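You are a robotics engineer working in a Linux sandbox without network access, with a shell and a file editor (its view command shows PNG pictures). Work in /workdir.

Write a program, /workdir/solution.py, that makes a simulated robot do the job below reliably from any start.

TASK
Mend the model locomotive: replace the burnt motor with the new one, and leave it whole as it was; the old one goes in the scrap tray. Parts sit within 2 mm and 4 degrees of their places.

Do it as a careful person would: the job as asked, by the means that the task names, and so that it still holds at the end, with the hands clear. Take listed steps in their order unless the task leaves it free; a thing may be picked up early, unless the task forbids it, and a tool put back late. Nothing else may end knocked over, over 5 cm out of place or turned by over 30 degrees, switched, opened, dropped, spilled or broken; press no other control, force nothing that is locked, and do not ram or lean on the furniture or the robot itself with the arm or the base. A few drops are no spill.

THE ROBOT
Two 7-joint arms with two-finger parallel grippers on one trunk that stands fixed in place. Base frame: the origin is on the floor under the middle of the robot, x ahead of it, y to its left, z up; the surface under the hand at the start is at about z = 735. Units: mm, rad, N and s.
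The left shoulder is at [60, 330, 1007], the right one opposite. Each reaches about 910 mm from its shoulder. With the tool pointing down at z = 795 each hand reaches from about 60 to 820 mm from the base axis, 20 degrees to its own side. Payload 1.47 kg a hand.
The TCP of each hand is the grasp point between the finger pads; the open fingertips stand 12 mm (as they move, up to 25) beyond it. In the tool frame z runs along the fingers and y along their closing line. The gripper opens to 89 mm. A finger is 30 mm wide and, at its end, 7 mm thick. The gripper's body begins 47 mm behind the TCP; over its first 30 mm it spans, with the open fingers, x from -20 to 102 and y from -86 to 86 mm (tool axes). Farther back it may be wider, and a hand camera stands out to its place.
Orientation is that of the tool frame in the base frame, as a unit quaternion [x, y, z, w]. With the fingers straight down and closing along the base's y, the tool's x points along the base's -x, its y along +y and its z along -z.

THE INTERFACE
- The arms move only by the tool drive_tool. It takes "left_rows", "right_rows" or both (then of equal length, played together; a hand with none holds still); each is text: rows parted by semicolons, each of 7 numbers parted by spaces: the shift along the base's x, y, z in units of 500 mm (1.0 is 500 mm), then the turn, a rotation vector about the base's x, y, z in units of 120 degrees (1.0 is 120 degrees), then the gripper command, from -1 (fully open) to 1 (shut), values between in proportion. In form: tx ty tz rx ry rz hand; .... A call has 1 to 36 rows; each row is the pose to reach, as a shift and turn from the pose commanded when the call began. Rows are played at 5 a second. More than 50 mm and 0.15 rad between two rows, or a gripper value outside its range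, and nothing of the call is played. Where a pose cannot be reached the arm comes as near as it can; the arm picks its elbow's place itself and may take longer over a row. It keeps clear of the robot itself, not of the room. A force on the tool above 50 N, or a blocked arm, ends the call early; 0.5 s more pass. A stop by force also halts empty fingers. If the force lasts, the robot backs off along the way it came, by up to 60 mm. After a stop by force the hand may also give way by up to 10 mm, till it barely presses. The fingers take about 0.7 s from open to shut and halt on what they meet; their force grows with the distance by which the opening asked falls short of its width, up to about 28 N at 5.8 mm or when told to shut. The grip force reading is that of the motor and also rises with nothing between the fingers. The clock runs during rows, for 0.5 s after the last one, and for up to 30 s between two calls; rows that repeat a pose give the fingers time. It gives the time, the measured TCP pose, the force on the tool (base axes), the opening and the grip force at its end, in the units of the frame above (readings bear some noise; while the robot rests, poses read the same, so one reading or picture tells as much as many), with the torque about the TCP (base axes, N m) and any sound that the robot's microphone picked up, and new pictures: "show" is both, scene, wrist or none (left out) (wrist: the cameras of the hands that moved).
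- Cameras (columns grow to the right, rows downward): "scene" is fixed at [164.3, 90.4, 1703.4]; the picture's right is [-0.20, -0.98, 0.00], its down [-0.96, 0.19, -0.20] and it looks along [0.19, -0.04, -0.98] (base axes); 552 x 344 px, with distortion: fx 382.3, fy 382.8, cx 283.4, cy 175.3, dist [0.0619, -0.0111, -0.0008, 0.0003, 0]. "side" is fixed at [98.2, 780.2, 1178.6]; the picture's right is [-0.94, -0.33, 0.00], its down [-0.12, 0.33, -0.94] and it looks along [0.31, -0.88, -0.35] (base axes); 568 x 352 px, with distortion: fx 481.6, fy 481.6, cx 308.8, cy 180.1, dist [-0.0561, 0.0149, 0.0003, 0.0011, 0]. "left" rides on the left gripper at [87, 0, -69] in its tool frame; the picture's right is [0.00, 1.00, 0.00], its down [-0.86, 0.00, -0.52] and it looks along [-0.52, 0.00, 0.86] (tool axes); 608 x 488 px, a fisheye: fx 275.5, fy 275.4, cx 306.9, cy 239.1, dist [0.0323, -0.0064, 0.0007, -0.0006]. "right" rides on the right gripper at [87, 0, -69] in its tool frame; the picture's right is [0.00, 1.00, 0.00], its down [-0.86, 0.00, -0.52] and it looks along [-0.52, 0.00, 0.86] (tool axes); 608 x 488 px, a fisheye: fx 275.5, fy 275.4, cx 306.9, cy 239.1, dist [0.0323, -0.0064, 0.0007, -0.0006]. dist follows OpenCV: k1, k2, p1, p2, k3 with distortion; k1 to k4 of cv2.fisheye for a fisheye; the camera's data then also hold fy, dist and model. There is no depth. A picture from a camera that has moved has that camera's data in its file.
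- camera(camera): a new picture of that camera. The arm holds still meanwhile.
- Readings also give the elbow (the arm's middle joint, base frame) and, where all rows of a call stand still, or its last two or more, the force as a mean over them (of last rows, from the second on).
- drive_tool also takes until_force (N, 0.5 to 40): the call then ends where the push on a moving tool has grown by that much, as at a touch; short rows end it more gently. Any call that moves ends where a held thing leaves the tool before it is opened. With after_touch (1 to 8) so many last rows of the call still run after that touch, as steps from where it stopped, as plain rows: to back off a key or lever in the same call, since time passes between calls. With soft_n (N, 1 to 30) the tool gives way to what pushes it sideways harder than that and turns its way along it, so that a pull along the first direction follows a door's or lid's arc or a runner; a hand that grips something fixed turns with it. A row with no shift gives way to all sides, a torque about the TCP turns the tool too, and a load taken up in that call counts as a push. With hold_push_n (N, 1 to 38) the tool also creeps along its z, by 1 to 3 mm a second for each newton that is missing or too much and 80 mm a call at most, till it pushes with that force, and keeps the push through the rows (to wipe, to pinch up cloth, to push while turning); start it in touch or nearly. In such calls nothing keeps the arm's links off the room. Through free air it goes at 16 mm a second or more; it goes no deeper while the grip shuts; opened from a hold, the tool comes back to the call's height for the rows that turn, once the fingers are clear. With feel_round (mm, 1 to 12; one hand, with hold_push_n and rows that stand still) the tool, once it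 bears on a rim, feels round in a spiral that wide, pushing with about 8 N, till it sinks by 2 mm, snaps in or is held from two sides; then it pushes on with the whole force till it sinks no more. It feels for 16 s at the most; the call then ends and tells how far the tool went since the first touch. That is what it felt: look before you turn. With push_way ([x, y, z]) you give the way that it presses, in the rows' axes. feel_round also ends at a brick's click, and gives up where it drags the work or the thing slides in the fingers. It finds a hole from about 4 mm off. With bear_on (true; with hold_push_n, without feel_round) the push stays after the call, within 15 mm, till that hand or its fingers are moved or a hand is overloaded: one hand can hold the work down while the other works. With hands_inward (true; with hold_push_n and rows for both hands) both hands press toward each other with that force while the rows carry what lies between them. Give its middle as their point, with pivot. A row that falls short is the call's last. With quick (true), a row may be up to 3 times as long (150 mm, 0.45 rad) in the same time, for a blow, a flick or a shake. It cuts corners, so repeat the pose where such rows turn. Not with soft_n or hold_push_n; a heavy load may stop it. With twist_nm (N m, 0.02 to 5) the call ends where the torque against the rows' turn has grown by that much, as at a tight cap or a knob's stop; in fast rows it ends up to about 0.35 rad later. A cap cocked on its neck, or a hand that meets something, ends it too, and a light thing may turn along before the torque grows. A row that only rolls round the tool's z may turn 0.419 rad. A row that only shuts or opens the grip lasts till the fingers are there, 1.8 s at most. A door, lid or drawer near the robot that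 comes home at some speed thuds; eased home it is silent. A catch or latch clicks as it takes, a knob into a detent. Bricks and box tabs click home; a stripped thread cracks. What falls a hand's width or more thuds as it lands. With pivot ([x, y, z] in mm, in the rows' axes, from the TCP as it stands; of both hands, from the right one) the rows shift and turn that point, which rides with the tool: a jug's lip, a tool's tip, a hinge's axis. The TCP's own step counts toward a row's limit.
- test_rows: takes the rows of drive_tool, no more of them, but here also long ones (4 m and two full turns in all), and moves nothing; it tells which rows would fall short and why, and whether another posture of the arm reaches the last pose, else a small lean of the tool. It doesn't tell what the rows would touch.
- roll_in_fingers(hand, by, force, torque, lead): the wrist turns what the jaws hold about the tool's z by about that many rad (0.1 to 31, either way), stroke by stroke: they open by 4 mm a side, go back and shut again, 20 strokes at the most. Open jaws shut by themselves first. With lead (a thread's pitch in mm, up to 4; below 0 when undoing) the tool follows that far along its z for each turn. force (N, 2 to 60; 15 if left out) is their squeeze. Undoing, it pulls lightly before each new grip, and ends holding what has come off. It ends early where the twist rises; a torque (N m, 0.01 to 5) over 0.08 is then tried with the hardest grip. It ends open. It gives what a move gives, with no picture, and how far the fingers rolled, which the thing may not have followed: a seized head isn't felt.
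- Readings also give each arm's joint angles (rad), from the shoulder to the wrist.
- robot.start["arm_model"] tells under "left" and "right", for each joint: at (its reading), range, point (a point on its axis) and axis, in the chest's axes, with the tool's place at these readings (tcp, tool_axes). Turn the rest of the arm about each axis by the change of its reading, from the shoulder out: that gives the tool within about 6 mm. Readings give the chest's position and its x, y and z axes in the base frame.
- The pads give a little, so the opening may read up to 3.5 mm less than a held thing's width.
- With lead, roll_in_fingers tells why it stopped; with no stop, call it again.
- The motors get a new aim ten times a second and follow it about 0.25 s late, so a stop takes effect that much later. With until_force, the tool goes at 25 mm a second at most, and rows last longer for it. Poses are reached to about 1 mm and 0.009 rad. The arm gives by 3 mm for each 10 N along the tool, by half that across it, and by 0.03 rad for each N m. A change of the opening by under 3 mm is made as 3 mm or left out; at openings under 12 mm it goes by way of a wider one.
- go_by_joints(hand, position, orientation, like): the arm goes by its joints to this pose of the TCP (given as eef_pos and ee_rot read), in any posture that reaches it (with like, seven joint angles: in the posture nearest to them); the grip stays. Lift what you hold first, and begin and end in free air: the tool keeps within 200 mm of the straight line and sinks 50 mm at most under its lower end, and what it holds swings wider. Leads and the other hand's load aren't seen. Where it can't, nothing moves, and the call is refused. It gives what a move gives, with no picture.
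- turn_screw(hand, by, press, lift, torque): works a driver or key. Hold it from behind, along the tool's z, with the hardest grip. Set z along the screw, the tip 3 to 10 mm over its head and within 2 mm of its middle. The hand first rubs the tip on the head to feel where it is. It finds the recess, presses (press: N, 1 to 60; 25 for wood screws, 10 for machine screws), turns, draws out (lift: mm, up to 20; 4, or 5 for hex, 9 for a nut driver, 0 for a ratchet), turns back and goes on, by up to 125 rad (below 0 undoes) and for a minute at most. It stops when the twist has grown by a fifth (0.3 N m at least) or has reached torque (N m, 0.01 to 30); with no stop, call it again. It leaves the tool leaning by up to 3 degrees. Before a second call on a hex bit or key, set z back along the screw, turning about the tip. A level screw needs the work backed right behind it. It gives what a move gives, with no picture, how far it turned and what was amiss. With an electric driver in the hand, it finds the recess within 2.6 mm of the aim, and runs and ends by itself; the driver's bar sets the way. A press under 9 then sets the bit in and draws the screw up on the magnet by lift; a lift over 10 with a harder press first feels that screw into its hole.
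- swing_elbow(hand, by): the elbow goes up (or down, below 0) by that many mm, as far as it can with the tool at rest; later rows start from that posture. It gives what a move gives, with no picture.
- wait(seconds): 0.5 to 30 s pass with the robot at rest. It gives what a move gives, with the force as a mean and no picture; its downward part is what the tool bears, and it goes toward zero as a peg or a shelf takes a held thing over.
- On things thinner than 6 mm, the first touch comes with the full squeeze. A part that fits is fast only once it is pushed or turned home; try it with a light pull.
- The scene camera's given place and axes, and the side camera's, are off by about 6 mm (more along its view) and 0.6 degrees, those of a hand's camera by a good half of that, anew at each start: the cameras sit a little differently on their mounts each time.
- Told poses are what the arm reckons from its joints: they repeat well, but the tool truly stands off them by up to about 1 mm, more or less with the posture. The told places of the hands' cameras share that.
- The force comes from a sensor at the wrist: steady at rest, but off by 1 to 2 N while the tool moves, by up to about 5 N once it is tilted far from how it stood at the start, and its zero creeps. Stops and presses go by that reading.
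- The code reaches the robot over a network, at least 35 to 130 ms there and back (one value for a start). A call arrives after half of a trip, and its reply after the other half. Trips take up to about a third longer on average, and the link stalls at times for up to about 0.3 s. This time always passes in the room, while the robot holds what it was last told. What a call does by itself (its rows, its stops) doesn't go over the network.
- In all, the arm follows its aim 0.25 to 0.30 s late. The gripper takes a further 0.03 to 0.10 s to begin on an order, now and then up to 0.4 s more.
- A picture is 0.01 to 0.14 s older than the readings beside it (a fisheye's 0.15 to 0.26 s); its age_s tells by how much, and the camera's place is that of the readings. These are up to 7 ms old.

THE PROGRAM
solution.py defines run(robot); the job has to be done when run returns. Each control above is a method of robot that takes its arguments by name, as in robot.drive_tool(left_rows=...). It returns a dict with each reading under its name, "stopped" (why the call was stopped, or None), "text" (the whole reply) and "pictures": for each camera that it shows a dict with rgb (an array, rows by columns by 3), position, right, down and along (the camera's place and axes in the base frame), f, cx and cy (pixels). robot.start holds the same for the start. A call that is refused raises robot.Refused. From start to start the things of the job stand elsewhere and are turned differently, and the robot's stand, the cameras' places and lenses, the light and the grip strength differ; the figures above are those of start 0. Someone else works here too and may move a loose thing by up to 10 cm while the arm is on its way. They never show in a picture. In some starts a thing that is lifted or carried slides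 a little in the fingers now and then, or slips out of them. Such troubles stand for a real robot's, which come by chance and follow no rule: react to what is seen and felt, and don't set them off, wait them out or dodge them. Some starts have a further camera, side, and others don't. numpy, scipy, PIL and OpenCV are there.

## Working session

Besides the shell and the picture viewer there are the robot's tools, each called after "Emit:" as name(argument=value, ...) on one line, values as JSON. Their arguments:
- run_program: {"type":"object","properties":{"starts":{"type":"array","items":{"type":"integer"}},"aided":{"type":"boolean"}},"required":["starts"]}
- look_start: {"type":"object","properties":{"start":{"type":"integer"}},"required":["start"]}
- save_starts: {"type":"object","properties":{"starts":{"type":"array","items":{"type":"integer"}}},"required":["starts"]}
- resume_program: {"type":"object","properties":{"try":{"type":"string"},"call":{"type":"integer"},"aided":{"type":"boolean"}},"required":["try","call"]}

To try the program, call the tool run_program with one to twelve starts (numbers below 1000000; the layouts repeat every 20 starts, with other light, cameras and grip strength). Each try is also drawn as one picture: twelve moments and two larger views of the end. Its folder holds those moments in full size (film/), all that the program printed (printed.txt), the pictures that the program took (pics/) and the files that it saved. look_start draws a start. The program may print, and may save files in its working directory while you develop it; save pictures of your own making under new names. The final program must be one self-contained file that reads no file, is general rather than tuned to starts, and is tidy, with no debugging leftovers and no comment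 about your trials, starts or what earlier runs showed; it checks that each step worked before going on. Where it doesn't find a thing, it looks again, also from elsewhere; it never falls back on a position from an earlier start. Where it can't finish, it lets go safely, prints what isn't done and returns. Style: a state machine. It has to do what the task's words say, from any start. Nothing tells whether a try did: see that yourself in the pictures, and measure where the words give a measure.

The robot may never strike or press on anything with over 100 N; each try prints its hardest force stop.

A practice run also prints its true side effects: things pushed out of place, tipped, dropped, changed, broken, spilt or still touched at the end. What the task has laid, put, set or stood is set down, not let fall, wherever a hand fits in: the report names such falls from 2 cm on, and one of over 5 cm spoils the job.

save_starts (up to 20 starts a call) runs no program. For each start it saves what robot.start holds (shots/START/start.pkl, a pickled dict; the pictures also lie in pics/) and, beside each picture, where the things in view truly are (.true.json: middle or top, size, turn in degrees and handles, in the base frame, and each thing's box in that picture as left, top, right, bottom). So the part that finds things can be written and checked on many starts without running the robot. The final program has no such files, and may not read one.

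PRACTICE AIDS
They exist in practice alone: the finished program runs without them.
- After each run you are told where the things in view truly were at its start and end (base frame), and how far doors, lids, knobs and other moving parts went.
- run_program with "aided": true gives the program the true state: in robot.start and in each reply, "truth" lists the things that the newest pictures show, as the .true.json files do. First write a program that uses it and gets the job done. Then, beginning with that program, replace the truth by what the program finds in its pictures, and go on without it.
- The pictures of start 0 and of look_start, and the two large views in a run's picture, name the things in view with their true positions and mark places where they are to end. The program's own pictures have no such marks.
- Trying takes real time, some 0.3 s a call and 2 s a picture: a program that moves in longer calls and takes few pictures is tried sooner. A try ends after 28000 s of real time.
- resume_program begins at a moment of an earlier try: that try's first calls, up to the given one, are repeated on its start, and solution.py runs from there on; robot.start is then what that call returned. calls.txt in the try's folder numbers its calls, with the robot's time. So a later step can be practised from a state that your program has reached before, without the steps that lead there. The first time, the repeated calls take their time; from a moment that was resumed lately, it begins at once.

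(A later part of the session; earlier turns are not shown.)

```bash
cd /workdir && cat src/b_vision.py
```

```text
# ------------------------------------------------------------------------------------------ vision

# Ranges of log(R / G), log(B / G) and log(G), each taken relative to the cream board.
COLOURS = {
    'orange': ((0.42, 0.88), (-0.6, -0.03), (-2.0, 0.3)),
    'red': ((0.72, 2.0), (-0.1, 0.25), (-3.0, -0.6)),
    'green': ((-2.0, -0.17), (-0.8, 0.1), (-2.0, 0.3)),
    'blue': ((-1.0, -0.1), (0.4, 2.0), (-2.0, 0.3)),
    'gold': ((-0.02, 0.4), (-2.0, -0.36), (-1.5, 1.0)),
    'grey': ((-0.2, 0.02), (0.085, 0.3), (-0.75, 1.0)),
    'slate': ((-0.2, 0.03), (0.06, 0.3), (-3.0, -0.35)),
    'brown': ((0.05, 0.4), (-0.5, 0.13), (-3.0, -0.65)),
}
COLOUR_SOFTNESS = (0.06, 0.05, 0.2)


def sample(image, pixels):
    pixels = pixels.astype(np.float32)
    return cv2.remap(image, pixels[..., 0], pixels[..., 1], cv2.INTER_CUBIC)


def camera_frame(picture):
    frame = pose(*picture['position'])
    frame[:3, :3] = Rotation.from_matrix(np.c_[picture['right'], picture['down'], picture['along']]).as_matrix()
    return frame


class View:
    """A picture with its camera. mount corrects the camera's told frame, in the camera's own axes."""

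    def __init__(self, picture, told, mount, blockers, board_points):
        self.lens, self.told, self.blockers = picture, told, blockers
        self.camera = told @ pose(*mount)
        self.image = cv2.GaussianBlur(np.asarray(picture['rgb'], np.float32), (0, 0), 0.6)
        self.tones = self.tones_against_board(board_points)

    def project(self, points, camera=None):
        x, y, z = np.moveaxis(carried(inv(self.camera if camera is None else camera), points), -1, 0)
        k = self.lens.get('dist', np.zeros(5))
        if self.lens.get('model') == 'fisheye':
            radius = np.hypot(x, y) + 1e-9
            angle = np.arctan2(radius, z)
            scale = angle * np.polyval([k[3], k[2], k[1], k[0], 1], angle ** 2) / radius
            u, v = x * scale, y * scale
        else:
            x, y = x / z.clip(min=1), y / z.clip(min=1)
            square = x * x + y * y
            scale = np.polyval([k[4], k[1], k[0], 1], square.clip(max=2))
            u = x * scale + 2 * k[2] * x * y + k[3] * (square + 2 * x * x)
            v = y * scale + 2 * k[3] * x * y + k[2] * (square + 2 * y * y)
        return np.stack([self.lens['cx'] + self.lens['f'] * u,
                         self.lens['cy'] + self.lens.get('fy', self.lens['f']) * v], -1)

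    def shows(self, points, bodies=()):
        """Which of the points are in the picture, and hidden by neither the hand nor the bodies."""
        rows, columns = self.image.shape[:2]
        pixels = self.project(points)
        inside = (pixels > 4).all(1) & (pixels < (columns - 5, rows - 5)).all(1)
        if self.lens.get('model') == 'fisheye':
            inside &= (norm(pixels - (columns / 2, rows / 2), axis=1) < columns / 2 - 6) & (pixels[:, 1] < 0.84 * rows)
        return inside & ~hidden(self.camera[:3, 3], points, [*self.blockers, *bodies])

    def tones_against_board(self, board_points):
        seen = board_points[self.shows(board_points)]
        colours = sample(self.image, self.project(seen)[None])[0] if len(seen) > 50 else self.image.reshape(-1, 3)
        bright = colours[colours[:, 1] >= np.percentile(colours[:, 1], 30)]
        middle = np.median(bright[:, 1]) + 8
        board = middle * np.median((bright + 8) / (bright[:, 1:2] + 8), axis=0)
        red, green, blue = np.moveaxis(np.log((self.image + 8) / board), -1, 0)
        return np.dstack([red - green, blue - green, green]).astype(np.float32)

    def likeness(self, colour, points):
        """From 0 to 1, how well a grid of points has this colour."""
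        tones, ranges = sample(self.tones, self.project(points)), np.array(COLOURS[colour])
        depth = np.minimum(tones - ranges[:, 0], ranges[:, 1] - tones) / COLOUR_SOFTNESS
        return (0.5 + depth.min(-1)).clip(0, 1).astype(np.float32)

    def contrasts(self, points, tangents, reach):
        """The contrast across edges, every quarter pixel up to reach pixels to either side."""
        pixels = self.project(points)
        along = self.project(points + 0.5 * tangents) - pixels
        along /= norm(along, axis=1, keepdims=True) + 1e-9
        normals = along[:, ::-1] * (1, -1)
        across = np.arange(-reach - 0.5, reach + 0.51, 0.25)[:, None] * normals[:, None]
        strips = sum(sample(self.image, (pixels + slide * along)[:, None] + across) for slide in (-1.5, 0, 1.5)) / 3
        return pixels, normals, norm(strips[:, 4:] - strips[:, :-4], axis=2)


def spot(view, shape, centre, radius, floor, allowed=None):
    """The level frame near centre where the shape's colours match the picture best, and the score."""
    cell = 1.0 if radius < 40 else 2.0
    size = norm(shape.hull[:2, 1]) + 10
    kernel_x, kernel_y = np.meshgrid(*[np.arange(-int(size / cell), int(size / cell) + 1) * cell] * 2)
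    names = sorted(set(shape.colours_from_above(kernel_x, kernel_y).ravel()) - {''})
    steps = np.arange(-radius - size, radius + size, cell)
    x, y = np.meshgrid(centre[0] + steps, centre[1] + steps)
    maps = {name: view.likeness(name, np.dstack([x, y, 0 * x + floor + shape.level_of(name)])) for name in names}
    near = np.hypot(x - centre[0], y - centre[1]) <= radius
    if allowed:
        near &= allowed(np.dstack([x, y, 0 * x + floor]))
    best = (-np.inf, None)
    for yaw in np.arange(-90, 90, 5.0):
        cos, sin = np.cos(np.radians(yaw)), np.sin(np.radians(yaw))
        colours = shape.colours_from_above(cos * kernel_x + sin * kernel_y, cos * kernel_y - sin * kernel_x)
        distance = cv2.distanceTransform((colours == '').astype(np.uint8), cv2.DIST_L2, 3) * cell
        halo = (distance > 2) & (distance < 9)
        score = near * 1.0
        for name in names:
            kernel = (colours == name) / (colours == name).sum() - halo / halo.sum()
            score *= cv2.filter2D(maps[name], -1, kernel.astype(np.float32)).clip(min=0) ** (1 / len(names))
        at = np.unravel_index(score.argmax(), score.shape)
        if score[at] > best[0]:
            best = (score[at], pose(x[at], y[at], floor, yaw))
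    return best[1], best[0]


class Fit:
    """A shape's frame, refined from a guess until its edges lie on those of the pictures.

    slack says how far the guess may be off, in x, y, z, yaw, pitch and roll of the shape's own axes.
    support is the share of the edges in view that the pictures bear out.
    """

    def __init__(self, views, shape, guess, slack, bodies=()):
        self.views, self.shape, self.guess, self.bodies = views, shape, guess, bodies
        self.slack, self.change, self.support = np.array(slack, float), np.zeros(6), 0.0
        if not self.choose_points():
            return
        for axes, share in (((0, 1, 3), 1), ((0, 2, 4), 1), ((0, 1, 3), 0.4)):
            self.search(axes, share)
        if not self.choose_points():
            return
        for reach in (3, 2, 1.5, 1.5):
            self.refine(reach)
        borne_out = (self.weights > 0.2) & (abs(self.misses(self.change)) < 1)
        lengthwise = abs(self.tangents[:, 0]) > 0.7
        self.support = min(borne_out[group].sum() / max(group.sum(), 8) for group in (lengthwise, ~lengthwise))

    @property
    def frame(self):
        return self.guess @ pose(*self.change)

    def choose_points(self):
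        """Take the points of the edges that show in each view, and not end on."""
        points, tangents = carried(self.frame, self.shape.points), self.shape.tangents @ self.frame[:3, :3].T
        seen = []
        for view in self.views:
            rays = points - view.camera[:3, 3]
            seen.append(view.shows(points, [*self.bodies, (self.frame, self.shape.boxes)])
                        & (abs((rays * tangents).sum(1)) < 0.93 * norm(rays, axis=1)))
        owners, chosen = np.nonzero(seen)
        self.shares = [(self.views[owner], owners == owner) for owner in np.unique(owners)]
        self.points, self.tangents = self.shape.points[chosen], self.shape.tangents[chosen]
        return len(chosen) >= 20

    def measure(self, reach):
        points, tangents = carried(self.frame, self.points), self.tangents @ self.frame[:3, :3].T
        found = [view.contrasts(points[share], tangents[share], reach) for view, share in self.shares]
        self.pixels, self.normals, contrasts = map(np.vstack, zip(*found))
        return contrasts

    def misses(self, change):
        points = carried(self.guess @ pose(*change), self.points)
        pixels = np.vstack([view.project(points[share]) for view, share in self.shares])
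        return ((pixels - self.pixels) * self.normals).sum(1)

    def slopes(self):
        here = self.misses(self.change)
        return np.array([self.misses(self.change + 0.1 * axis) - here for axis in np.eye(6)]).T / 0.1

    def search(self, axes, share):
        """Try a grid of changes along three axes, and keep the one that meets most contrast."""
        axes = list(axes)
        self.measure(1)
        slopes, spans = self.slopes()[:, axes], self.slack[axes] * share
        sweeps = np.percentile(abs(slopes), 90, axis=0) * spans
        counts = np.round(sweeps / 0.8).clip(0, 14).astype(int)
        grid = np.array(list(itertools.product(*[np.arange(-n, n + 1) / max(n, 1) for n in counts])))
        reach = int((abs(slopes) @ spans).max()) + 2
        contrasts = self.measure(reach)
        merit = contrasts / (contrasts + 12)
        merit = maximum_filter1d(merit, max(1, int(2 * (sweeps / counts.clip(min=1)).max())), axis=1)
        columns = np.rint(((grid * spans) @ slopes.T + reach) * 4).astype(np.int32)
        scores = merit[np.arange(len(merit)), columns].mean(1)
        changes = self.change[axes] + grid * spans
        self.change[axes] = changes[(scores - 0.01 * ((changes / self.slack[axes]) ** 2).sum(1)).argmax()]

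    def refine(self, reach):
        """Pair each point with the edge next to it in the picture, and solve for the frame."""
        contrasts = self.measure(reach)
        offsets = np.arange(-reach, reach + 0.01, 0.25)[1:-1]
        before, middle, after = contrasts[:, :-2], contrasts[:, 1:-1], contrasts[:, 2:]
        peaks = np.where((middle >= before) & (middle > after), middle, 0)
        chosen = np.arange(len(peaks)), (peaks * np.exp(-(offsets / reach) ** 2)).argmax(1)
        between = 0.125 * (before - after)[chosen] / (before - 2 * middle + after)[chosen].clip(max=-1e-6)
        self.weights = np.where(peaks[chosen] > 4, (peaks[chosen] / 25).clip(max=1), 0)
        self.pixels = self.pixels + (offsets[chosen[1]] + between.clip(-0.25, 0.25))[:, None] * self.normals
        stiffness = np.diag(4 / self.slack)
        for _ in range(3):
            misses = self.misses(self.change)
            trust = self.weights / np.hypot(1, misses / (0.25 * reach))
            self.change -= np.linalg.lstsq(np.r_[self.slopes() * trust[:, None], stiffness],
                                           np.r_[misses * trust, stiffness @ self.change], rcond=None)[0]


def calibrate(fits, frame):
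    """The camera's mount, and the level frame at the given height, that explain all fits of one thing."""
    start = numbers(frame)

    def unpack(values):
        return values[:6], pose(*(start[:4] + (values[6], values[7], 0, values[8])))

    def residuals(values):
        mount, placed = unpack(values)
        parts = [values[:6] / (4, 4, 4, 0.5, 0.5, 0.5), values[9:] * 8]
        for fit, arm_error in zip(fits, values[9:].reshape(-1, 3)):
            view, = fit.views
            pixels = view.project(carried(placed, fit.points) + arm_error, view.told @ pose(*mount))
            trust = fit.weights / np.hypot(1, fit.misses(fit.change) / 0.4)
            parts.append(((pixels - fit.pixels) * fit.normals).sum(1) * trust)
        return np.concatenate(parts)

    return unpack(least_squares(residuals, np.zeros(9 + 3 * len(fits)), max_nfev=12).x)
```

```bash
cd /workdir && cat src/c_hand.py
```

```text
# ------------------------------------------------------------------------------------------- hands

OPEN = 89.0
TOOL_TO_HAND = np.diag([-1.0, 1.0, -1.0, 1.0])
SHOULDER, ARM_LENGTH, WRIST = (60.0, 330.0), 700.0, 300.0


class Trouble(Exception):
    """A step did not work out."""


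class OutOfReach(Trouble):
    """The arm, in the posture that it has, falls short of a pose."""


class Hand:
    """One arm. readings is the newest reply of the robot, and is shared by both hands."""

    def __init__(self, robot, side, readings):
        self.robot, self.side, self.readings, self.opening = robot, side, readings, OPEN
        self.mirror = 1 if side == 'left' else -1

    @property
    def frame(self):
        tool = pose(*self.readings[self.side + '_eef_pos'])
        tool[:3, :3] = Rotation.from_quat(self.readings[self.side + '_ee_rot']).as_matrix()
        return tool @ TOOL_TO_HAND

    @property
    def force(self):
        return np.array(self.readings[self.side + '_wrist_force'], float)

    @property
    def width(self):
        return float(self.readings[self.side + '_gripper_width'])

    def heard(self, *sounds):
        lines = [line for line in self.readings['text'].splitlines() if line.startswith('heard')]
        return any(sound in line for sound in sounds for line in lines)

    def unwound(self, frame):
        """A frame's numbers, with the yaw counted the way that this wrist can turn."""
        values, middle = numbers(frame), 145 * self.mirror
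        values[3] = (values[3] - middle + 180) % 360 - 180 + middle
        return values

    def posture(self, frame):
        """Roughly the joint angles that reach an upright frame with the elbow up."""
        x, y, _, yaw, _, _ = self.unwound(frame)
        inward = np.arctan2(SHOULDER[1] - self.mirror * y, x - SHOULDER[0])
        return [inward, 0.0, 0.0, 2.0, 0.0, 1.2, inward + self.mirror * np.radians(yaw) - np.pi]

    def reaches(self, frame):
        """Roughly whether the arm gets to a frame with some of the wrist's turn to spare."""
        wrist = carried(frame, (0, 0, WRIST))[:2] * (1, self.mirror)
        return abs(self.posture(frame)[6]) < 2.75 and norm(wrist - SHOULDER) < ARM_LENGTH

    @property
    def wound_up(self):
        """Whether wide turns of the hand have twisted the upper arm far from its usual posture."""
        return abs(self.readings[self.side + '_joint angles'][2]) > 0.9

    def swing_to(self, goal):
        """Go by the joints through free air, to end with the elbow up and the wrist unwound."""
        quaternion = Rotation.from_matrix((goal @ TOOL_TO_HAND)[:3, :3]).as_quat()
        self.readings.update(self.robot.go_by_joints(
            hand=self.side, position=goal[:3, 3].tolist(), orientation=quaternion.tolist(),
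            like=np.clip(self.posture(goal), -3, 3).tolist()))

    def way(self, goal, step):
        """Frames from here to goal, at most step mm and 7.5 degrees apart."""
        first = self.unwound(self.frame)
        change = self.unwound(goal) - first
        count = max(1, int(np.ceil(max(norm(change[:3]) / step, abs(change[3:]).sum() / 7.5))))
        return [pose(*(first + change * k / count)) for k in range(1, count + 1)]

    def play(self, frames, opening=None, **options):
        """Run through the frames in one call. Tells whether an expected touch ended it."""
        if opening is not None:
            self.opening = min(opening, OPEN)
        here, rows = self.frame, []
        for frame in frames:
            turn = Rotation.from_matrix(frame[:3, :3] @ here[:3, :3].T).as_rotvec() / np.radians(120)
            values = np.r_[(frame - here)[:3, 3] / 500, turn, 1 - 2 * self.opening / OPEN]
            rows.append(' '.join('%.6f' % value for value in values))
        self.readings.update(self.robot.drive_tool(**{self.side + '_rows': ';'.join(rows)}, **options))
        stopped = self.readings['stopped'] or ''
        if '(left hand): the held thing left' in stopped:
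            return False        # The left hand only ever bears on the chassis.
        if stopped and ('until_force' not in options or 'held thing' in stopped):
            raise Trouble('the %s hand was stopped: %s' % (self.side, stopped))
        return bool(stopped)

    def move(self, goal, opening=None, step=35, rest=0, **options):
        """Go straight to goal. Tells whether an expected touch ended the move."""
        for _ in range(5):
            rows = self.way(goal, step)
            if self.play(rows[:18] if len(rows) > 22 else rows + [goal] * rest, opening, **options):
                return True
            if len(rows) <= 22 and not self.readings['stopped']:
                break
        miss = numbers(inv(goal) @ self.frame)
        if norm(miss[:3]) > 8 or norm(miss[3:]) > 4:
            raise OutOfReach('the %s hand cannot reach its pose' % self.side)
        return False

    def shift(self, x=0.0, y=0.0, z=0.0):
        """A small step from the commanded pose; the force is read at rest after it."""
        self.play([pose(x, y, z) @ self.frame] * 3)

    def step_straight(self, idle, z):
        """A small step up or down that gives way to the sideways force."""
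        self.shift(*(0.35 * (self.force - idle)[:2]).clip(-1.2, 1.2), z)

    def bear(self, idle, force):
        """Step up or down till the hand bears straight down with this force; tells whether it does."""
        for _ in range(12):
            push = self.force - idle
            if abs(push[2] - force) < 3:
                return True
            self.step_straight(idle, np.clip(0.4 * (push[2] - force), -2.5, 3.5))
        return False

    def set_fingers(self, opening):
        self.play([self.frame] * 3, opening)

    def touch(self, depth, force=3.0, step=1.5):
        """Go down till something is met; tells whether that happened within depth."""
        rows = self.way(raised(self.frame, -depth), max(step, depth / 35))
        return self.play(rows, until_force=force)


class Terrain:
    """The height of whatever stands on the board, widened by a margin."""
    CELL, CELLS = 2.0, 500

    def __init__(self, chassis, bodies, margin):
        self.to_chassis, self.base = inv(chassis), chassis[2, 3]
        across = (np.arange(self.CELLS) - self.CELLS / 2) * self.CELL
        x, y = np.meshgrid(across, across, indexing='ij')
        leaflet = BOARD_LEVEL + ((LEAFLET_FOOT - y) * LEAFLET_SLOPE).clip(max=LEAFLET_HEIGHT)
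        self.heights = np.where((y <= LEAFLET_FOOT) & (abs(x) < LEAFLET_HALF_WIDTH), leaflet, -1000).astype(np.float32)
        for points in bodies:
            cells, levels = self.cells(points)
            np.maximum.at(self.heights, cells, levels)
        size = 2 * int(round(margin / self.CELL)) + 1
        self.heights = cv2.dilate(self.heights, cv2.getStructuringElement(cv2.MORPH_ELLIPSE, (size, size)))

    def cells(self, points):
        local = carried(self.to_chassis, points)
        index = np.rint(local[:, :2] / self.CELL + self.CELLS / 2).astype(int).clip(0, self.CELLS - 1)
        return (index[:, 0], index[:, 1]), local[:, 2]

    def overlap(self, points):
        """How far the points have to rise to be clear of everything; below 0, their room to spare."""
        cells, levels = self.cells(points)
        return (self.heights[cells] - levels).max()


def hand_skin(width):
    return np.vstack([box_skin(bounds, 5 if bounds[2, 0] < 20 else 10) for bounds in hand_boxes(width)])
```

```bash
cd /workdir && sed -n 1,380p src/d_job.py
```

```text
# ----------------------------------------------------------------------------------------- the job

TABLE_HEIGHT = 735.0
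WORKSPACE = (450.0, 0.0)

# The board and the leaflet that stands on it, in the frame of the chassis (x to the robot's left,
# y toward the robot).
BOARD_LEVEL, BOARD_THICKNESS = -25.0, 9.0
BOARD = box(-265, 265, -120, 200, BOARD_LEVEL, BOARD_LEVEL)
LEAFLET_FOOT, LEAFLET_SLOPE, LEAFLET_HEIGHT, LEAFLET_HALF_WIDTH = -118.0, 1.4, 280.0, 215.0
TRAY_FLOOR = 4.0

# The left hand holds the chassis down between the bogies, so that all wheels stay on the rails.
BRACE_LEAN, BRACE_SPARE, BRACE_FORCES = 62.0, 13.0, (10.0, 36.0)

# A part that has fallen over is taken by its ends, and rolled as the hand swings between two leans.
TURNING_LEANS = (-20.0, 62.0)

TRIES, GRIPS = 4, 14

HOME, LAID, LOOSE, HELD, SCRAPPED, TURNED = 'home', 'laid in', 'loose', 'held', 'scrapped', 'turned'


@dataclasses.dataclass(eq=False)
class Thing:
    name: str
    shape: Shape
    frame: np.ndarray = None
    place: str = LOOSE
    askew: bool = False     # whether it may lie anywhere and any way up, as after a fall
    seat: float = 0.0       # height over the deck at which it is home
    entry: float = 0.0      # how far above that it meets the rim of its socket
    catch: float = 0.0      # how far above that it rests till it is pressed; 0 if it is not pressed
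    top: float = 0.0        # height of the face that it is pressed on
    width: float = 0.0      # between the fingers
    grip: float = 0.0       # height of the TCP over its foot
    two_way: bool = False   # whether it may go in either way round
    brace: tuple = (48, 26)  # where along the deck, and how far apart, the left fingers bear while it is pulled


@dataclasses.dataclass
class Grip:
    frame: np.ndarray       # of the hand
    width: float            # of what is between the fingers
    opening: float
    overlap: float = 0.0    # how far the open hand reaches into other things; below 0, its room to spare


def between_fingers(points, tips):
    """From where to where along the closing line points, given in the hand's frame, lie between the fingers."""
    inside = points[(abs(points[:, 0]) < 16) & (points[:, 2] > tips), 1]
    return (inside.min(), inside.max()) if len(inside) > 10 else (-OPEN, OPEN)


def grip_across(tips, part, spare):
    """The grip that has its fingertips at this frame, moved along the closing line to the part's middle."""
    first, last = between_fingers(carried(inv(tips) @ part.frame, part.shape.skin), 0)
    width = last - first
    return Grip(tips @ pose(0, (first + last) / 2, finger_reach(width)), width, min(width + spare, OPEN))


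def squared(in_hand, shape, grip):
    """A part's frame in the hand, once the closing fingers have squared and centred it."""
    axis = abs(in_hand[1, :3]).argmax()
    swing = pose(*carried(in_hand, shape.middle))
    swing[:3, :3] = Rotation.align_vectors([Y], [in_hand[:3, axis] * np.sign(in_hand[1, axis])])[0].as_matrix()
    in_hand = swing @ pose(*-swing[:3, 3]) @ in_hand
    return pose(y=-np.mean(between_fingers(carried(in_hand, shape.skin), -finger_reach(grip.width)))) @ in_hand


class Job:
    """A state machine: each state is a method that returns the next state."""

    def __init__(self, robot):
        self.robot, self.readings = robot, dict(robot.start)
        self.left, self.right = Hand(robot, 'left', self.readings), Hand(robot, 'right', self.readings)
        self.bracket = inv(self.right.frame) @ camera_frame(robot.start['pictures']['right'])
        self.mount = np.zeros(6)
        self.chassis = Thing('chassis', chassis_shape())
        self.tray = Thing('scrap tray', tray_shape())
        self.shell = Thing('shell', shell_shape(), place=HOME, seat=0, entry=9, catch=1, top=42.8, width=36.6, grip=39,
                           brace=(43, 31.5))
        self.decoder = Thing('decoder', decoder_shape(), place=HOME, seat=14, entry=5.1, catch=1, top=18, width=19.6,
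                             grip=36.5)
        self.weight = Thing('weight', weight_shape(), place=HOME, seat=0, entry=4.8, top=23, width=20.8, grip=34)
        motor = dict(seat=-4, entry=5.8, catch=2, top=20, width=16, grip=32, two_way=True)
        self.burnt = Thing('burnt motor', motor_shape('brown', 'brown'), place=HOME, **motor)
        self.new = Thing('new motor', motor_shape('grey', 'gold'), **motor)
        self.parts = [self.burnt, self.new, self.weight, self.decoder, self.shell]
        self.part = self.goal = self.target = self.in_hand = self.idle = self.left_idle = self.trouble = None
        self.setbacks, self.grips = collections.Counter(), collections.Counter()

    def run(self):
        state = self.find_locomotive
        while state:
            try:
                state = state()
            except (Trouble, self.robot.Refused) as trouble:
                print('%s: %s' % (state.__name__, trouble))
                state, self.trouble = self.recover, trouble

    # ------------------------------------------------------------------------------------- states

    def find_locomotive(self):
        """Find the locomotive roughly, and make the left hand ready beside it."""
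        deck = TABLE_HEIGHT + BOARD_THICKNESS - BOARD_LEVEL
        around = pose(*WORKSPACE, deck, 90)
        self.left.swing_to(around @ pose(420, 30, 230))
        self.right.swing_to(around @ pose(-100, 20, 230))
        for view in self.overviews(around):
            frame, score = spot(view, self.shell.shape, WORKSPACE, 320, deck)
            if score > 0.45:
                self.place_chassis(facing(frame, around))
                self.park_left()
                return self.measure_locomotive
        raise Trouble('the locomotive is not in sight')

    def measure_locomotive(self):
        """Look at it from all sides and touch its roof: that gives its frame and the camera's mount."""
        whole = Shape(self.shell.shape.solids, [*self.shell.shape.edges, *rectangle(-98.6, 98.6, 18.5, 0)])
        fits = []
        for yaw, ahead, height in ((-90, 25, 125), (-90, 40, 80), (180, 10, 85), (90, 55, 90), (0, 20, 125), (0, 10, 78)):
            guess = self.chassis.frame
            view = self.look(guess @ pose(yaw=yaw) @ pose(ahead, 0, height), OPEN)
            fit = Fit([view], whole, guess, (9, 9, 5, 3, 1.5, 1) if len(fits) < 4 else (4, 4, 3, 1, 1, 1))
            for level in guess[2, 3] + np.array([0, -6, 6, -12, 12, -18, 18]):
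                if fit.support < 0.7:
                    spotted = facing(spot(view, self.shell.shape, guess[:2, 3], 38, level)[0], guess)
                    fit = max(fit, Fit([view], whole, spotted, (9, 9, 4, 3, 1.5, 1)), key=lambda fit: fit.support)
            if fit.support > 0.5:
                fits.append(fit)
                self.mount, frame = calibrate(fits, guess)
                self.place_chassis(frame)
        if len(fits) < 5:
            raise Trouble('the locomotive could not be measured')
        gap = self.feel_top(self.shell, 12)
        self.right.move(raised(self.right.frame, 20))
        self.mount, frame = calibrate(fits, raised(self.chassis.frame, gap))
        self.place_chassis(frame)
        return self.survey

    def survey(self):
        """See where the tray and the loose parts lie, so that they are known to be in the way."""
        missing = [self.tray] + [part for part in self.parts if part.place == LOOSE and not part.askew]
        for view in self.overviews(self.chassis.frame):
            for thing in list(missing):
                frame = self.spot_on_board(view, thing)
                if frame is not None:
                    missing.remove(thing)
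                    if thing.frame is None or norm((frame - thing.frame)[:2, 3]) > 12:
                        thing.frame = frame
            if not missing:
                break
        for thing in missing:
            if thing.frame is None:
                raise Trouble('the %s is not in sight' % thing.name)
        return self.choose

    def choose(self):
        """Decide which part is moved next, and where to."""
        if self.part and self.part.place == HELD:
            return self.carry
        if self.setbacks[self.part] > TRIES or self.grips[self.part] > GRIPS:
            return self.withdraw
        if self.right.wound_up:
            self.unwind()
        for self.part in self.parts:
            if self.part.askew:
                return self.search
            if self.part.place == LAID:
                self.goal = LOOSE
                return self.locate
        if self.burnt.place == HOME:
            self.part = [part for part in self.parts if part.place == HOME][-1]
            self.goal = SCRAPPED if self.part is self.burnt else LOOSE
        elif self.burnt.place != SCRAPPED:
            self.part, self.goal = self.burnt, SCRAPPED
        else:
            waiting = [part for part in self.parts[1:] if part.place != HOME]
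            if not waiting:
                return self.inspect
            self.part, self.goal = waiting[0], HOME
        return self.locate

    def locate(self):
        """Measure the part from close by, right before it is gripped."""
        part = self.part
        if part.place in (HOME, LAID):
            if not self.check_seat(part):
                raise Trouble('the %s is not in its seat' % part.name)
            return self.grip
        self.find(part)
        part.askew = part.place == LOOSE and self.loose_grip(part).overlap > 0
        return self.choose if part.askew or part.place == SCRAPPED else self.grip

    def search(self):
        """See how a part lies that has fallen or is hemmed in, and decide how it is put right."""
        part = self.part
        self.find_askew(part)
        middle, rolled = carried(part.frame, part.shape.middle), quarters(part.frame) != 0
        floor = self.floor_under(part, middle)
        flat = abs(numbers(part.frame)[4]) < 5 and abs(middle[2] - floor - part.shape.middle[2]) < 5
        if part is self.burnt:
            if floor > self.board_height and flat:
                part.place, part.askew = SCRAPPED, False
            self.goal = SCRAPPED
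        elif rolled and part.shape.length > OPEN - 5:
            print('The %s has fallen over, and is too long to be turned in the fingers.' % part.name)
            return self.withdraw
        elif rolled:
            self.goal = TURNED if flat and floor == self.board_height and self.room_to_turn(part) else LOOSE
        else:
            part.askew = False
            part.askew = not flat or tilt(part.frame) > 8 or self.loose_grip(part).overlap > -1
            self.goal = LOOSE
        return self.grip if part.askew else self.choose

    def grip(self):
        """Lower the open fingers around the part, and close them."""
        part, hand = self.part, self.right
        self.grips[part] += 1
        if part.place != LOOSE:
            grip = Grip(part.frame @ pose(z=part.grip), part.width, part.width + 12)
        else:
            grip = self.turning_grip(part.shape, part.frame) if self.goal == TURNED else self.loose_grip(part)
        tips = carried(grip.frame, hand_skin(grip.opening))[:, 2].min()
        self.travel(raised(grip.frame, carried(part.frame, part.shape.skin)[:, 2].max() + 5 - tips), grip.opening)
        hand.move(raised(grip.frame, hand.frame[2, 3] - grip.frame[2, 3]), rest=1)
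        if hand.move(grip.frame, step=4, rest=1, until_force=5):
            raise Trouble('the fingers met something beside the %s' % part.name)
        self.idle = hand.force
        hand.set_fingers(0)
        if hand.width < 3 or abs(hand.width - grip.width + 1) > (8 if part.askew else 2.6):
            raise Trouble('the fingers did not close on the %s' % part.name)
        self.in_hand = squared(inv(hand.frame) @ part.frame, part.shape, grip)
        if part.two_way and not part.askew:
            self.in_hand = facing(self.in_hand, pose())
        if part.catch and self.in_socket(part):
            return self.pull_off
        part.place = HELD
        return self.carry

    def pull_off(self):
        """Pull the part out of its catch while the left hand holds the chassis down."""
        part, hand = self.part, self.right
        start, idle, pull = hand.frame[2, 3], self.idle, 0.0
        self.brace()
        for _ in range(30):
            needed = np.clip(1.8 * pull + 5, *BRACE_FORCES)
            if self.left.force[2] - self.left_idle[2] < needed - 3 and not self.left.bear(self.left_idle, needed):
                break
            hand.shift(z=1.0)
            pull, rise = idle[2] - hand.force[2], hand.frame[2, 3] - start
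            if hand.heard('pop') or (rise > part.catch + 2 and pull < 2):
                part.place = HELD
                break
            if pull > 38 or rise > 9:
                break
        if part.place != HELD:
            hand.bear(idle, 0)
        self.park_left()
        if part.place != HELD:
            raise Trouble('the %s did not come off' % part.name)
        return self.carry

    def carry(self):
        """Take the part to just above where it is to go."""
        part = self.part
        if self.goal == HOME:
            self.travel(self.seat_of(part) @ inv(self.in_hand))
            return self.lay_in
        if self.goal == SCRAPPED:
            self.find(self.tray)
            self.target = self.place_in_tray()
        elif self.goal == TURNED:
            self.target = self.turned(part.shape, part.frame)
        else:
            self.target = self.free_place(part)
        self.travel(self.target @ inv(self.in_hand))
        return self.set_down

    def set_down(self):
        """Lower the part till it stands on the board or in the tray, and let it go."""
        part, hand = self.part, self.right
        self.check_hold()
        goal, doubt = self.target @ inv(self.in_hand), 10 if part.askew else 4
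        hand.move(raised(goal, hand.frame[2, 3] - goal[2, 3]))
        if hand.move(raised(goal, doubt), step=5, until_force=4):
            hand.move(raised(hand.frame, 15))
            raise Trouble('something lies where the %s is to go' % part.name)
        if not hand.touch(2 * doubt + 6, 2.5, 1):
            raise Trouble('nothing is under the %s' % part.name)
        self.let_go()
        if not part.askew:
            self.find(part)
        return self.choose

    def lay_in(self):
        """Lower the part into its socket with little force, giving way to the socket's bevels."""
        part, hand = self.part, self.right
        self.check_hold()
        home = self.seat_of(part) @ inv(self.in_hand)
        hand.move(raised(home, hand.frame[2, 3] - home[2, 3]), rest=1)
        hand.move(raised(home, part.entry + 2.5), step=5, rest=2, until_force=4)
        for x, y in ((0, 0), (1.2, 0), (-1.2, 0), (0, 1.2), (0, -1.2), (2.4, 0), (-2.4, 0)):
            aim = home @ pose(x, y)
            hand.move(raised(aim, part.entry + 2), rest=2)
            if self.sink(aim, (part.entry + part.catch) / 2 + 0.3):
                self.let_go()
                part.place = LAID
                return self.press
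            hand.shift(z=3)
        raise Trouble('the %s does not go into its socket' % part.name)

    def press(self):
        """Press the part home with the shut fingertips, and feel that it has gone down."""
        part, hand = self.part, self.right
        if not self.check_seat(part):
            raise Trouble('the %s is not in its socket' % part.name)
        gap = self.feel_top(part, 6)
        for least in (14, 40):
            if part.catch and gap < part.catch + 2.2 and (least < 40 or gap > 0.5):
                self.push_home(part, least)
                gap = self.feel_top(part, 5)
        hand.move(raised(hand.frame, 10))
        if gap > 0.6:
            raise Trouble('the %s stands %.1f mm too high' % (part.name, gap))
        part.place = HOME
        return self.choose

    def inspect(self):
        """See that the locomotive is whole and the burnt motor is in the tray."""
        self.part = self.shell
        if not self.check_seat(self.shell):
            self.shell.place = LAID
            raise Trouble('the shell is not in its seat')
        self.part = self.burnt
        self.find(self.tray)
        self.find(self.burnt)
        return self.withdraw if self.burnt.place == SCRAPPED else self.choose

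    def withdraw(self):
        """Lift the hands clear, and say how the job stands."""
        try:
            self.free_hands()
            self.right.move(raised(self.right.frame, 80))
        except (Trouble, self.robot.Refused) as trouble:
            print('The hands may not be clear: %s' % trouble)
        undone = ['the %s is not in place' % part.name for part in self.parts[1:] if part.place != HOME]
        if self.burnt.place != SCRAPPED:
            undone.append('the burnt motor is not in the scrap tray')
        print('Not done: ' + '; '.join(undone) if undone else 'The locomotive is mended.')

    def recover(self):
        """After a step that failed: get to a safe state and look around, or give up with empty hands."""
        part, hand = self.part, self.right
        self.setbacks[part] += 1
        if self.setbacks[part] > TRIES + (2 if part else 0):
            return self.withdraw
        if part and part.place == HELD and hand.width > 3:
            self.park_left()
            if self.setbacks[part] > TRIES:
                self.goal = LOOSE
        else:
            if part and part.place == HELD:
                part.frame = levelled(hand.frame @ self.in_hand)
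                part.frame[2, 3] = self.board_height
            if part and part.place not in (HOME, LAID):
                part.place, part.askew = LOOSE, True
            self.free_hands()
        if part is None:
            return self.find_locomotive
        if hand.wound_up or isinstance(self.trouble, OutOfReach):
            self.unwind()
        return self.survey

    # ------------------------------------------------------------------------------------ knowing
```

```bash
cd /workdir && sed -n 380,760p src/d_job.py
```

```text
    @property
    def board_height(self):
        return self.chassis.frame[2, 3] + BOARD_LEVEL

    def place_chassis(self, frame):
        self.chassis.frame = frame
        for part in self.parts:
            if part.place == HOME:
                part.frame = self.seat_of(part)

    def seat_of(self, part):
        return raised(self.chassis.frame, part.seat)

    def in_socket(self, part):
        """Whether the part lies so near its seat that the socket may hold it."""
        off = carried(inv(self.seat_of(part)) @ part.frame, part.shape.middle) - part.shape.middle
        return (abs(off) < (14, 8, part.entry + 7)).all()

    def others(self, *but):
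        things = [self.chassis, self.tray, *self.parts]
        return [thing for thing in things if thing not in but and thing.frame is not None and thing.place != HELD]

    def bodies(self, *but):
        bodies = [(thing.frame, thing.shape.boxes) for thing in self.others(*but)]
        if self.part and self.part.place == HELD and self.part not in but:
            bodies.append((self.right.frame @ self.in_hand, self.part.shape.boxes))
        return bodies

    def terrain(self, margin, *but):
        return Terrain(self.chassis.frame, [carried(t.frame, t.shape.skin) for t in self.others(*but)], margin)

    # ------------------------------------------------------------------------------------ looking

    def board_points(self):
        around = pose(*WORKSPACE, TABLE_HEIGHT - BOARD_LEVEL, 90) if self.chassis.frame is None else self.chassis.frame
        return carried(around, box_skin(BOARD, 12))

    def look(self, goal=None, opening=None):
        """The right hand's view once it has come to rest, where it stands or as near goal as is safe."""
        hand = self.right
        if goal is not None:
            self.travel(goal, opening)
        hand.play([hand.frame] * 4, show='wrist')
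        fingers = hand_boxes(hand.width)[3:] + [[-3, 3], [-1.5, 1.5], [-3, 0]]
        return View(self.readings['pictures']['right'], hand.frame @ self.bracket, self.mount,
                    [(hand.frame, fingers)], self.board_points())

    def overviews(self, around):
        """Views of the whole board, one after the other."""
        for x, y in ((-50, 20), (70, 70), (-150, 90)):
            goal = around @ pose(x, y, 230)
            if self.chassis.frame is None:
                self.right.move(goal)
            yield self.look(None if self.chassis.frame is None else goal)
        picture = self.robot.camera(camera='scene')['pictures']['scene']
        yield View(picture, camera_frame(picture), np.zeros(6), [], self.board_points())

    def check_seat(self, part):
        """Measure the chassis and the part on it; tells whether the part sits in its socket."""
        for ahead, height in ((12, 0), (35, 25)):
            above = self.chassis.frame @ pose(ahead, 0, max(part.seat + part.shape.height, 25) + 33 + height)
            view = self.look(above, OPEN)
            fit = Fit([view], part.shape, self.seat_of(part), (5, 3, 1.5, 2, 1, 1), self.bodies(part))
            if part is not self.shell:
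                self.measure_chassis(view)
            elif part.place == HOME and fit.support > 0.45:
                self.place_chassis(levelled(raised(fit.frame, self.chassis.frame[2, 3] - fit.frame[2, 3])))
            off = numbers(inv(self.seat_of(part)) @ fit.frame)
            if part is self.burnt or (fit.support > 0.35 and (abs(off[:3]) < (3, 2, 3.5)).all()):
                part.frame = self.seat_of(part) @ pose(z=0 if part.place == HOME else off[2])
                return True
        return False

    def measure_chassis(self, view):
        fit = Fit([view], self.chassis.shape, self.chassis.frame, (5, 3, 0.4, 1.5, 0.3, 0.3), self.bodies(self.chassis))
        if fit.support > 0.5:
            self.place_chassis(levelled(raised(fit.frame, self.chassis.frame[2, 3] - fit.frame[2, 3])))

    def check_hold(self):
        """Take note if the part has slid in the fingers."""
        if not self.part.askew:
            fit = Fit([self.look()], self.part.shape, self.right.frame @ self.in_hand, (8, 1, 8, 0.7, 10, 0.7))
            if fit.support > 0.5 and (norm(fit.change[:3]) > 2.5 or abs(fit.change[4]) > 2.5):
                self.in_hand = self.in_hand @ pose(*(fit.change * (1, 0, 1, 0, 1, 0)))

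    def floor_under(self, thing, position):
        if thing is not self.tray and self.tray.frame is not None:
            if (abs(carried(inv(self.tray.frame), position)[:2]) < self.tray.shape.hull[:2, 1]).all():
                return self.board_height + TRAY_FLOOR
        return self.board_height

    def spot_on_board(self, view, thing):
        """The rough frame of an upright thing in an overview, or None."""
        frame, score = spot(view, thing.shape, self.chassis.frame[:2, 3], 340, self.board_height, self.before_leaflet)
        if score > 0.3:
            return frame if thing.frame is None else facing(frame, thing.frame)

    def before_leaflet(self, points):
        return carried(inv(self.chassis.frame), points)[..., 1] > LEAFLET_FOOT

    def find(self, thing):
        """Measure a loose thing from close by. If it is not where it was, search the board for it."""
        def places():
            yield thing.frame
            for view in self.overviews(self.chassis.frame):
                frame = self.spot_on_board(view, thing)
                if frame is not None:
                    yield frame

        for thing.frame in places():
            for _ in range(3):
                guess = thing.frame
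                view = self.look(*self.viewpoint(thing))
                frame, score = spot(view, thing.shape, guess[:2, 3], 38, self.floor_under(thing, guess[:3, 3]))
                fit = Fit([view], thing.shape, facing(frame, guess), (7, 7, 0.7, 8, 0.7, 0.7), self.bodies(thing))
                if score < 0.2 or fit.support < (0.2 if thing is self.burnt else 0.4):
                    break
                thing.frame = levelled(raised(fit.frame, frame[2, 3] - fit.frame[2, 3]))
                moved = numbers(inv(guess) @ thing.frame)
                if norm(moved[:2]) < 15 and abs(moved[3]) < 15:
                    if thing is self.burnt:
                        thing.place = SCRAPPED if frame[2, 3] > self.board_height + 1 else LOOSE
                    return
        raise Trouble('the %s is not to be found' % thing.name)

    def viewpoint(self, thing):
        holding = self.part.place == HELD
        if thing is self.tray:
            above = pose(*thing.frame[:3, 3], numbers(self.chassis.frame)[3]) @ pose(45, 0, 75)
        else:
            above = pose(*thing.frame[:3, 3], numbers(self.loose_grip(thing).frame)[3])
            above = above @ pose(10, 0, max(thing.shape.height + 33, 60))
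        return above, None if holding else OPEN

    def glances(self, part):
        """Close views of a part from along its length and from its sides, as far as there is room."""
        hand, terrain, views = self.right, self.terrain(5), []
        yaw = min(numbers(part.frame)[3] + np.array([0, 180]), key=lambda yaw: abs(hand.unwound(pose(yaw=yaw))[3] + 200))
        over = pose(*carried(part.frame, part.shape.middle), yaw)
        for x, y in ((65, 90), (-25, 0), (65, -90), (105, 0), (15, -60), (15, 60)):
            goal = over @ pose(x, y, 65)
            if len(views) < 4 and hand.reaches(goal) and terrain.overlap(carried(goal, hand_skin(OPEN))) < 40:
                views.append(self.look(goal, OPEN))
        return views

    def find_askew(self, part):
        raise NotImplementedError

    # ----------------------------------------------------------------------------------- planning

    def loose_grip(self, part):
        """The grip from above that leaves most room for the fingers."""
        if part.askew:
            over = pose(*carried(part.frame, part.shape.middle), numbers(part.frame)[3])
            choices = [(grip_across(over @ pose(yaw=turn) @ pose(along, 0, higher - 4), part, spare),
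                        higher + abs(along) / 4 + (3 if turn % 180 else 0) - spare / 2)
                       for turn, along, higher, spare
                       in itertools.product((0, 90, 180, 270), (0, -7, 7, -14, 14), (0, 3, 6), (20, 14, 8))]
        else:
            choices = [(Grip(part.frame @ pose(0, 0, part.grip + higher, turn), part.width, part.width + spare),
                        higher - spare)
                       for turn, (spare, higher) in itertools.product((0, 180), ((14, 0), (8, 0), (8, 3)))]
        terrain, hand, rated = self.terrain(2, part), self.right, []
        for grip, cost in choices:
            if grip.width < OPEN - 5:
                grip.overlap = terrain.overlap(carried(grip.frame, hand_skin(grip.opening)))
                cost += 10 * max(grip.overlap + 1, 0) + abs(hand.unwound(grip.frame)[3] + 270) / 100
                rated.append((cost + (0 if hand.reaches(grip.frame) else 500), grip))
        return min(rated, key=lambda choice: choice[0])[1]

    def turning_leans(self, frame):
        """The hand's yaw, and its leans before and after it rolls a part that lies so toward upright."""
        across = facing(levelled(frame) @ pose(yaw=90), self.chassis.frame @ pose(yaw=180))
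        return numbers(across)[3], TURNING_LEANS[::1 if across[:3, 0] @ frame[:3, 2] < 0.5 else -1]

    def turning_grip(self, shape, frame):
        """The grip by the ends, with the fingers' lowest corners just clear of the board."""
        yaw, (lean, _) = self.turning_leans(frame)
        middle, angle, depth = carried(frame, shape.middle), np.radians(lean), 2.0
        aside = 15 * np.sign(lean) - (middle[2] - self.board_height - 1.5 - depth * np.cos(angle)) / np.sin(angle)
        hand = pose(*middle, yaw, lean) @ pose(-aside, 0, finger_reach(shape.length) - depth)
        return Grip(hand, shape.length, min(shape.length + 16, OPEN))

    def turned(self, shape, frame):
        """The frame of a part that lies so, after the hand has swung from one lean to the other."""
        yaw, (before, after) = self.turning_leans(frame)
        axle = pose(*carried(frame, shape.middle), yaw)
        return shape.resting(axle @ pose(pitch=after - before) @ inv(axle) @ frame, self.board_height)

    def turning_sweep(self, shape, frame):
        """Points of the hand as it takes a part that lies so, and as it lets it go again."""
        grip = self.turning_grip(shape, frame)
        points = carried(grip.frame, hand_skin(grip.opening)[::3])
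        return np.vstack([points, carried(self.turned(shape, frame) @ inv(frame), points)])

    def room_to_turn(self, part):
        crosswise = abs(part.frame[:3, 0] @ self.chassis.frame[:3, 0]) < 0.3
        return crosswise and self.terrain(4, part).overlap(self.turning_sweep(part.shape, part.frame)) < -2

    def free_place(self, part):
        """The nearest frame on the bare board that leaves room for the fingers around everything.

        A part that has fallen over is laid crosswise, with room for the hand to turn it.
        """
        shape, floor = part.shape, raised(self.chassis.frame, BOARD_LEVEL)
        roll = 90 * quarters(part.frame) if part.askew else 0
        yaws = (90, -90) if roll else (0, 180) if part.two_way else (0,)
        lying = self.handiest([shape.lying(floor @ pose(yaw=yaw), roll) for yaw in yaws])
        fingers = hand_skin(self.right.width + 14)[::3]
        cover = np.vstack([carried(lying, box_skin(shape.hull, 8)), carried(lying @ inv(self.in_hand), fingers),
                           carried(levelled(lying) @ pose(z=part.grip), hand_skin(part.width + 14)[::3])])
        if roll:
            cover = np.vstack([cover, self.turning_sweep(shape, lying)])
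        bodies = [carried(t.frame, t.shape.skin) for t in self.others()]
        bodies.append(carried(self.chassis.frame, box_skin(box(90, 265, -30, 30, BOARD_LEVEL, 0), 3)))
        if self.new.place == LOOSE and part is not self.new:
            bodies.append(carried(self.new.frame, box_skin(box(-20, 20, -28, 28, 0, 20), 3)))
        room = BOARD[:2] - shape.hull[[1, 0] if roll else [0, 1]] + (25, -25)
        places = list(itertools.product(np.arange(*room[0], 8), np.arange(*room[1], 5)))
        places.sort(key=lambda at: np.hypot(*at) + (50 if at[1] > 0 and part is self.shell else 0))
        for margin in (22, 14, 8):
            terrain = Terrain(self.chassis.frame, bodies, margin)
            for place in places:
                shift = floor[:3, :2] @ place
                if terrain.overlap(cover + shift) < -1:
                    return pose(*shift) @ lying
        raise Trouble('there is no room for the %s' % part.name)

    def place_in_tray(self):
        part = self.part
        roll = 90 * quarters(part.frame)
        return self.handiest([part.shape.lying(self.tray.frame @ pose(0, 0, TRAY_FLOOR, yaw), roll) for yaw in (0, 180)])

    def handiest(self, frames):
        """Of these frames for the held part, the one that suits the wrist best."""
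        return min(frames, key=lambda frame: abs(self.right.unwound(frame @ inv(self.in_hand))[3] + 220))

    # ------------------------------------------------------------------------------------- moving

    def travel(self, goal, opening=None):
        """Go up, across and down to goal, or to above it, as low as hand and load keep clear of all."""
        hand, terrain = self.right, self.terrain(5)
        widths = {round(hand.width), round(hand.width if opening is None else opening)}
        body = np.vstack([hand_skin(width) for width in widths])
        loaded = self.part and self.part.place == HELD
        if loaded:
            body = np.vstack([body, carried(self.in_hand, self.part.shape.skin)])

        def lowest(frame, over_board):
            points = carried(frame, body)
            return frame[2, 3] + max(terrain.overlap(points) + 6, self.board_height + over_board - points[:, 2].min())

        # A loose thing may have been moved, so a longer way passes over the tallest of them everywhere.
        tips = (0, 0, -finger_reach(0))
        headroom = self.shell.shape.height + 5 if norm((carried(goal, tips) - carried(hand.frame, tips))[:2]) > 25 else 10
        end = max(goal[2, 3], lowest(goal, 10))
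        cruise = max(end, *[lowest(frame, headroom) for frame in [hand.frame, *hand.way(goal, 6)]])
        if hand.frame[2, 3] < cruise - 2:
            hand.move(raised(hand.frame, cruise - hand.frame[2, 3]), step=15)
        hand.move(raised(goal, cruise - goal[2, 3]), opening, step=15 if loaded else 30)
        if cruise > end + 2:
            hand.move(raised(goal, max(end, min(cruise, lowest(goal, 60))) - goal[2, 3]), step=20)
            if hand.move(raised(goal, end - goal[2, 3]), step=5, until_force=4):
                raise Trouble('something is in the way')

    def sink(self, aim, depth):
        """Lower the held part toward aim; tells whether it came to rest less than depth above it."""
        hand, idle, stalls = self.right, self.right.force, 0
        for _ in range(30):
            push, miss = hand.force - idle, (aim - hand.frame)[:3, 3]
            if push[2] > 1.5 and -miss[2] < depth:
                hand.shift(z=0.25 * push[2])
                return True
            stalls += push[2] > 5
            if stalls > 3:
                break
            sideways = 0.25 * push[:2] if norm(push) > 1 else 0.5 * miss[:2]
            hand.shift(*sideways.clip(-0.8, 0.8), -0.8 if push[2] <= 5 else 0)
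        return False

    def let_go(self):
        part, hand = self.part, self.right
        part.frame, part.place = hand.frame @ self.in_hand, LOOSE
        if not part.askew:
            part.frame = levelled(part.frame)
        hand.set_fingers(hand.width + 11)
        hand.move(raised(hand.frame, part.shape.height + 8), step=12)

    def unwind(self):
        """Bring the right arm back to its usual posture, high over the board."""
        hand, high = self.right, self.chassis.frame @ pose(-80, 70, 230)
        with contextlib.suppress(OutOfReach):
            hand.move(raised(hand.frame, high[2, 3] - 50 - hand.frame[2, 3]))
            hand.move(pose(*high[:3, 3], *numbers(hand.frame)[3:]))
        hand.swing_to(high)

    def gap_over(self, part):
        """How far the shut fingertips stand above the part's top as it is when home."""
        return self.right.frame[2, 3] - finger_reach(0) - self.seat_of(part)[2, 3] - part.top

    def feel_top(self, part, margin):
        """Touch the part's top with the shut fingertips; tells how far it stands above home."""
        hand, above = self.right, self.seat_of(part) @ pose(z=part.top + finger_reach(0) + margin)
        if hand.opening:
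            hand.move(raised(above, 8), 0, step=12, rest=4)
        hand.move(above, rest=2)
        idle = hand.force[2]
        if not hand.touch(2 * margin + 3, 2.5, 1):
            raise Trouble('the top of the %s is not felt' % part.name)
        for _ in range(4):
            if hand.force[2] - idle < 2:
                hand.shift(z=-0.6)
        return self.gap_over(part)

    def push_home(self, part, least):
        """Push on until the part snaps in or, if it is of the silent kind, bears that force at home."""
        hand = self.right
        idle = hand.force - (0, 0, 2.5)
        for _ in range(40):
            hand.step_straight(idle, -1.0)
            push = hand.force[2] - idle[2]
            if hand.heard('snap', 'click') or push > 41 or (part.two_way and push > least and self.gap_over(part) < 0.4):
                break
        hand.step_straight(idle, -0.7)
        hand.bear(idle, 1)

    def brace_frame(self, x, z):
        """The left hand's frame, leaning along the chassis, with its fingers' lowest corners at x, z."""
        return self.chassis.frame @ pose(x, 0, z, 0, BRACE_LEAN) @ pose(-15, 0, finger_reach(30))

    def brace(self):
        """Set the left fingers on the deck, one on either side of what stands on it."""
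        hand, (x, opening) = self.left, self.part.brace
        hand.move(self.brace_frame(130, 25), opening + BRACE_SPARE, rest=1)
        self.left_idle = hand.force
        if hand.move(self.brace_frame(x, 5), step=10, rest=1, until_force=5):
            raise Trouble('the left hand met something on the chassis')
        hand.set_fingers(opening)
        for _ in range(2):
            hand.step_straight(self.left_idle, 0)
        if not hand.touch(10):
            raise Trouble('the left hand does not feel the deck')

    def park_left(self):
        """Take the left hand off the chassis, to where the right one has room everywhere."""
        hand = self.left
        if self.left_idle is not None:
            hand.bear(self.left_idle, 0)
            hand.move(raised(hand.frame, 6), self.part.brace[1] + BRACE_SPARE, step=3)
            hand.move(self.brace_frame(130, 30), step=20)
            self.left_idle = None
        hand.move(self.brace_frame(320, 150), 45)

    def free_hands(self):
        """Let go of whatever the right hand grips, and take both hands off the work."""
        hand = self.right
        if hand.opening == 0 and hand.width > 3:
            hand.set_fingers(hand.width + 11)
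        if self.chassis.frame is not None:
            self.park_left()
        if hand.frame[2, 3] < TABLE_HEIGHT + 160:
            hand.move(raised(hand.frame, 35), step=12)


def run(robot):
    Job(robot).run()
```

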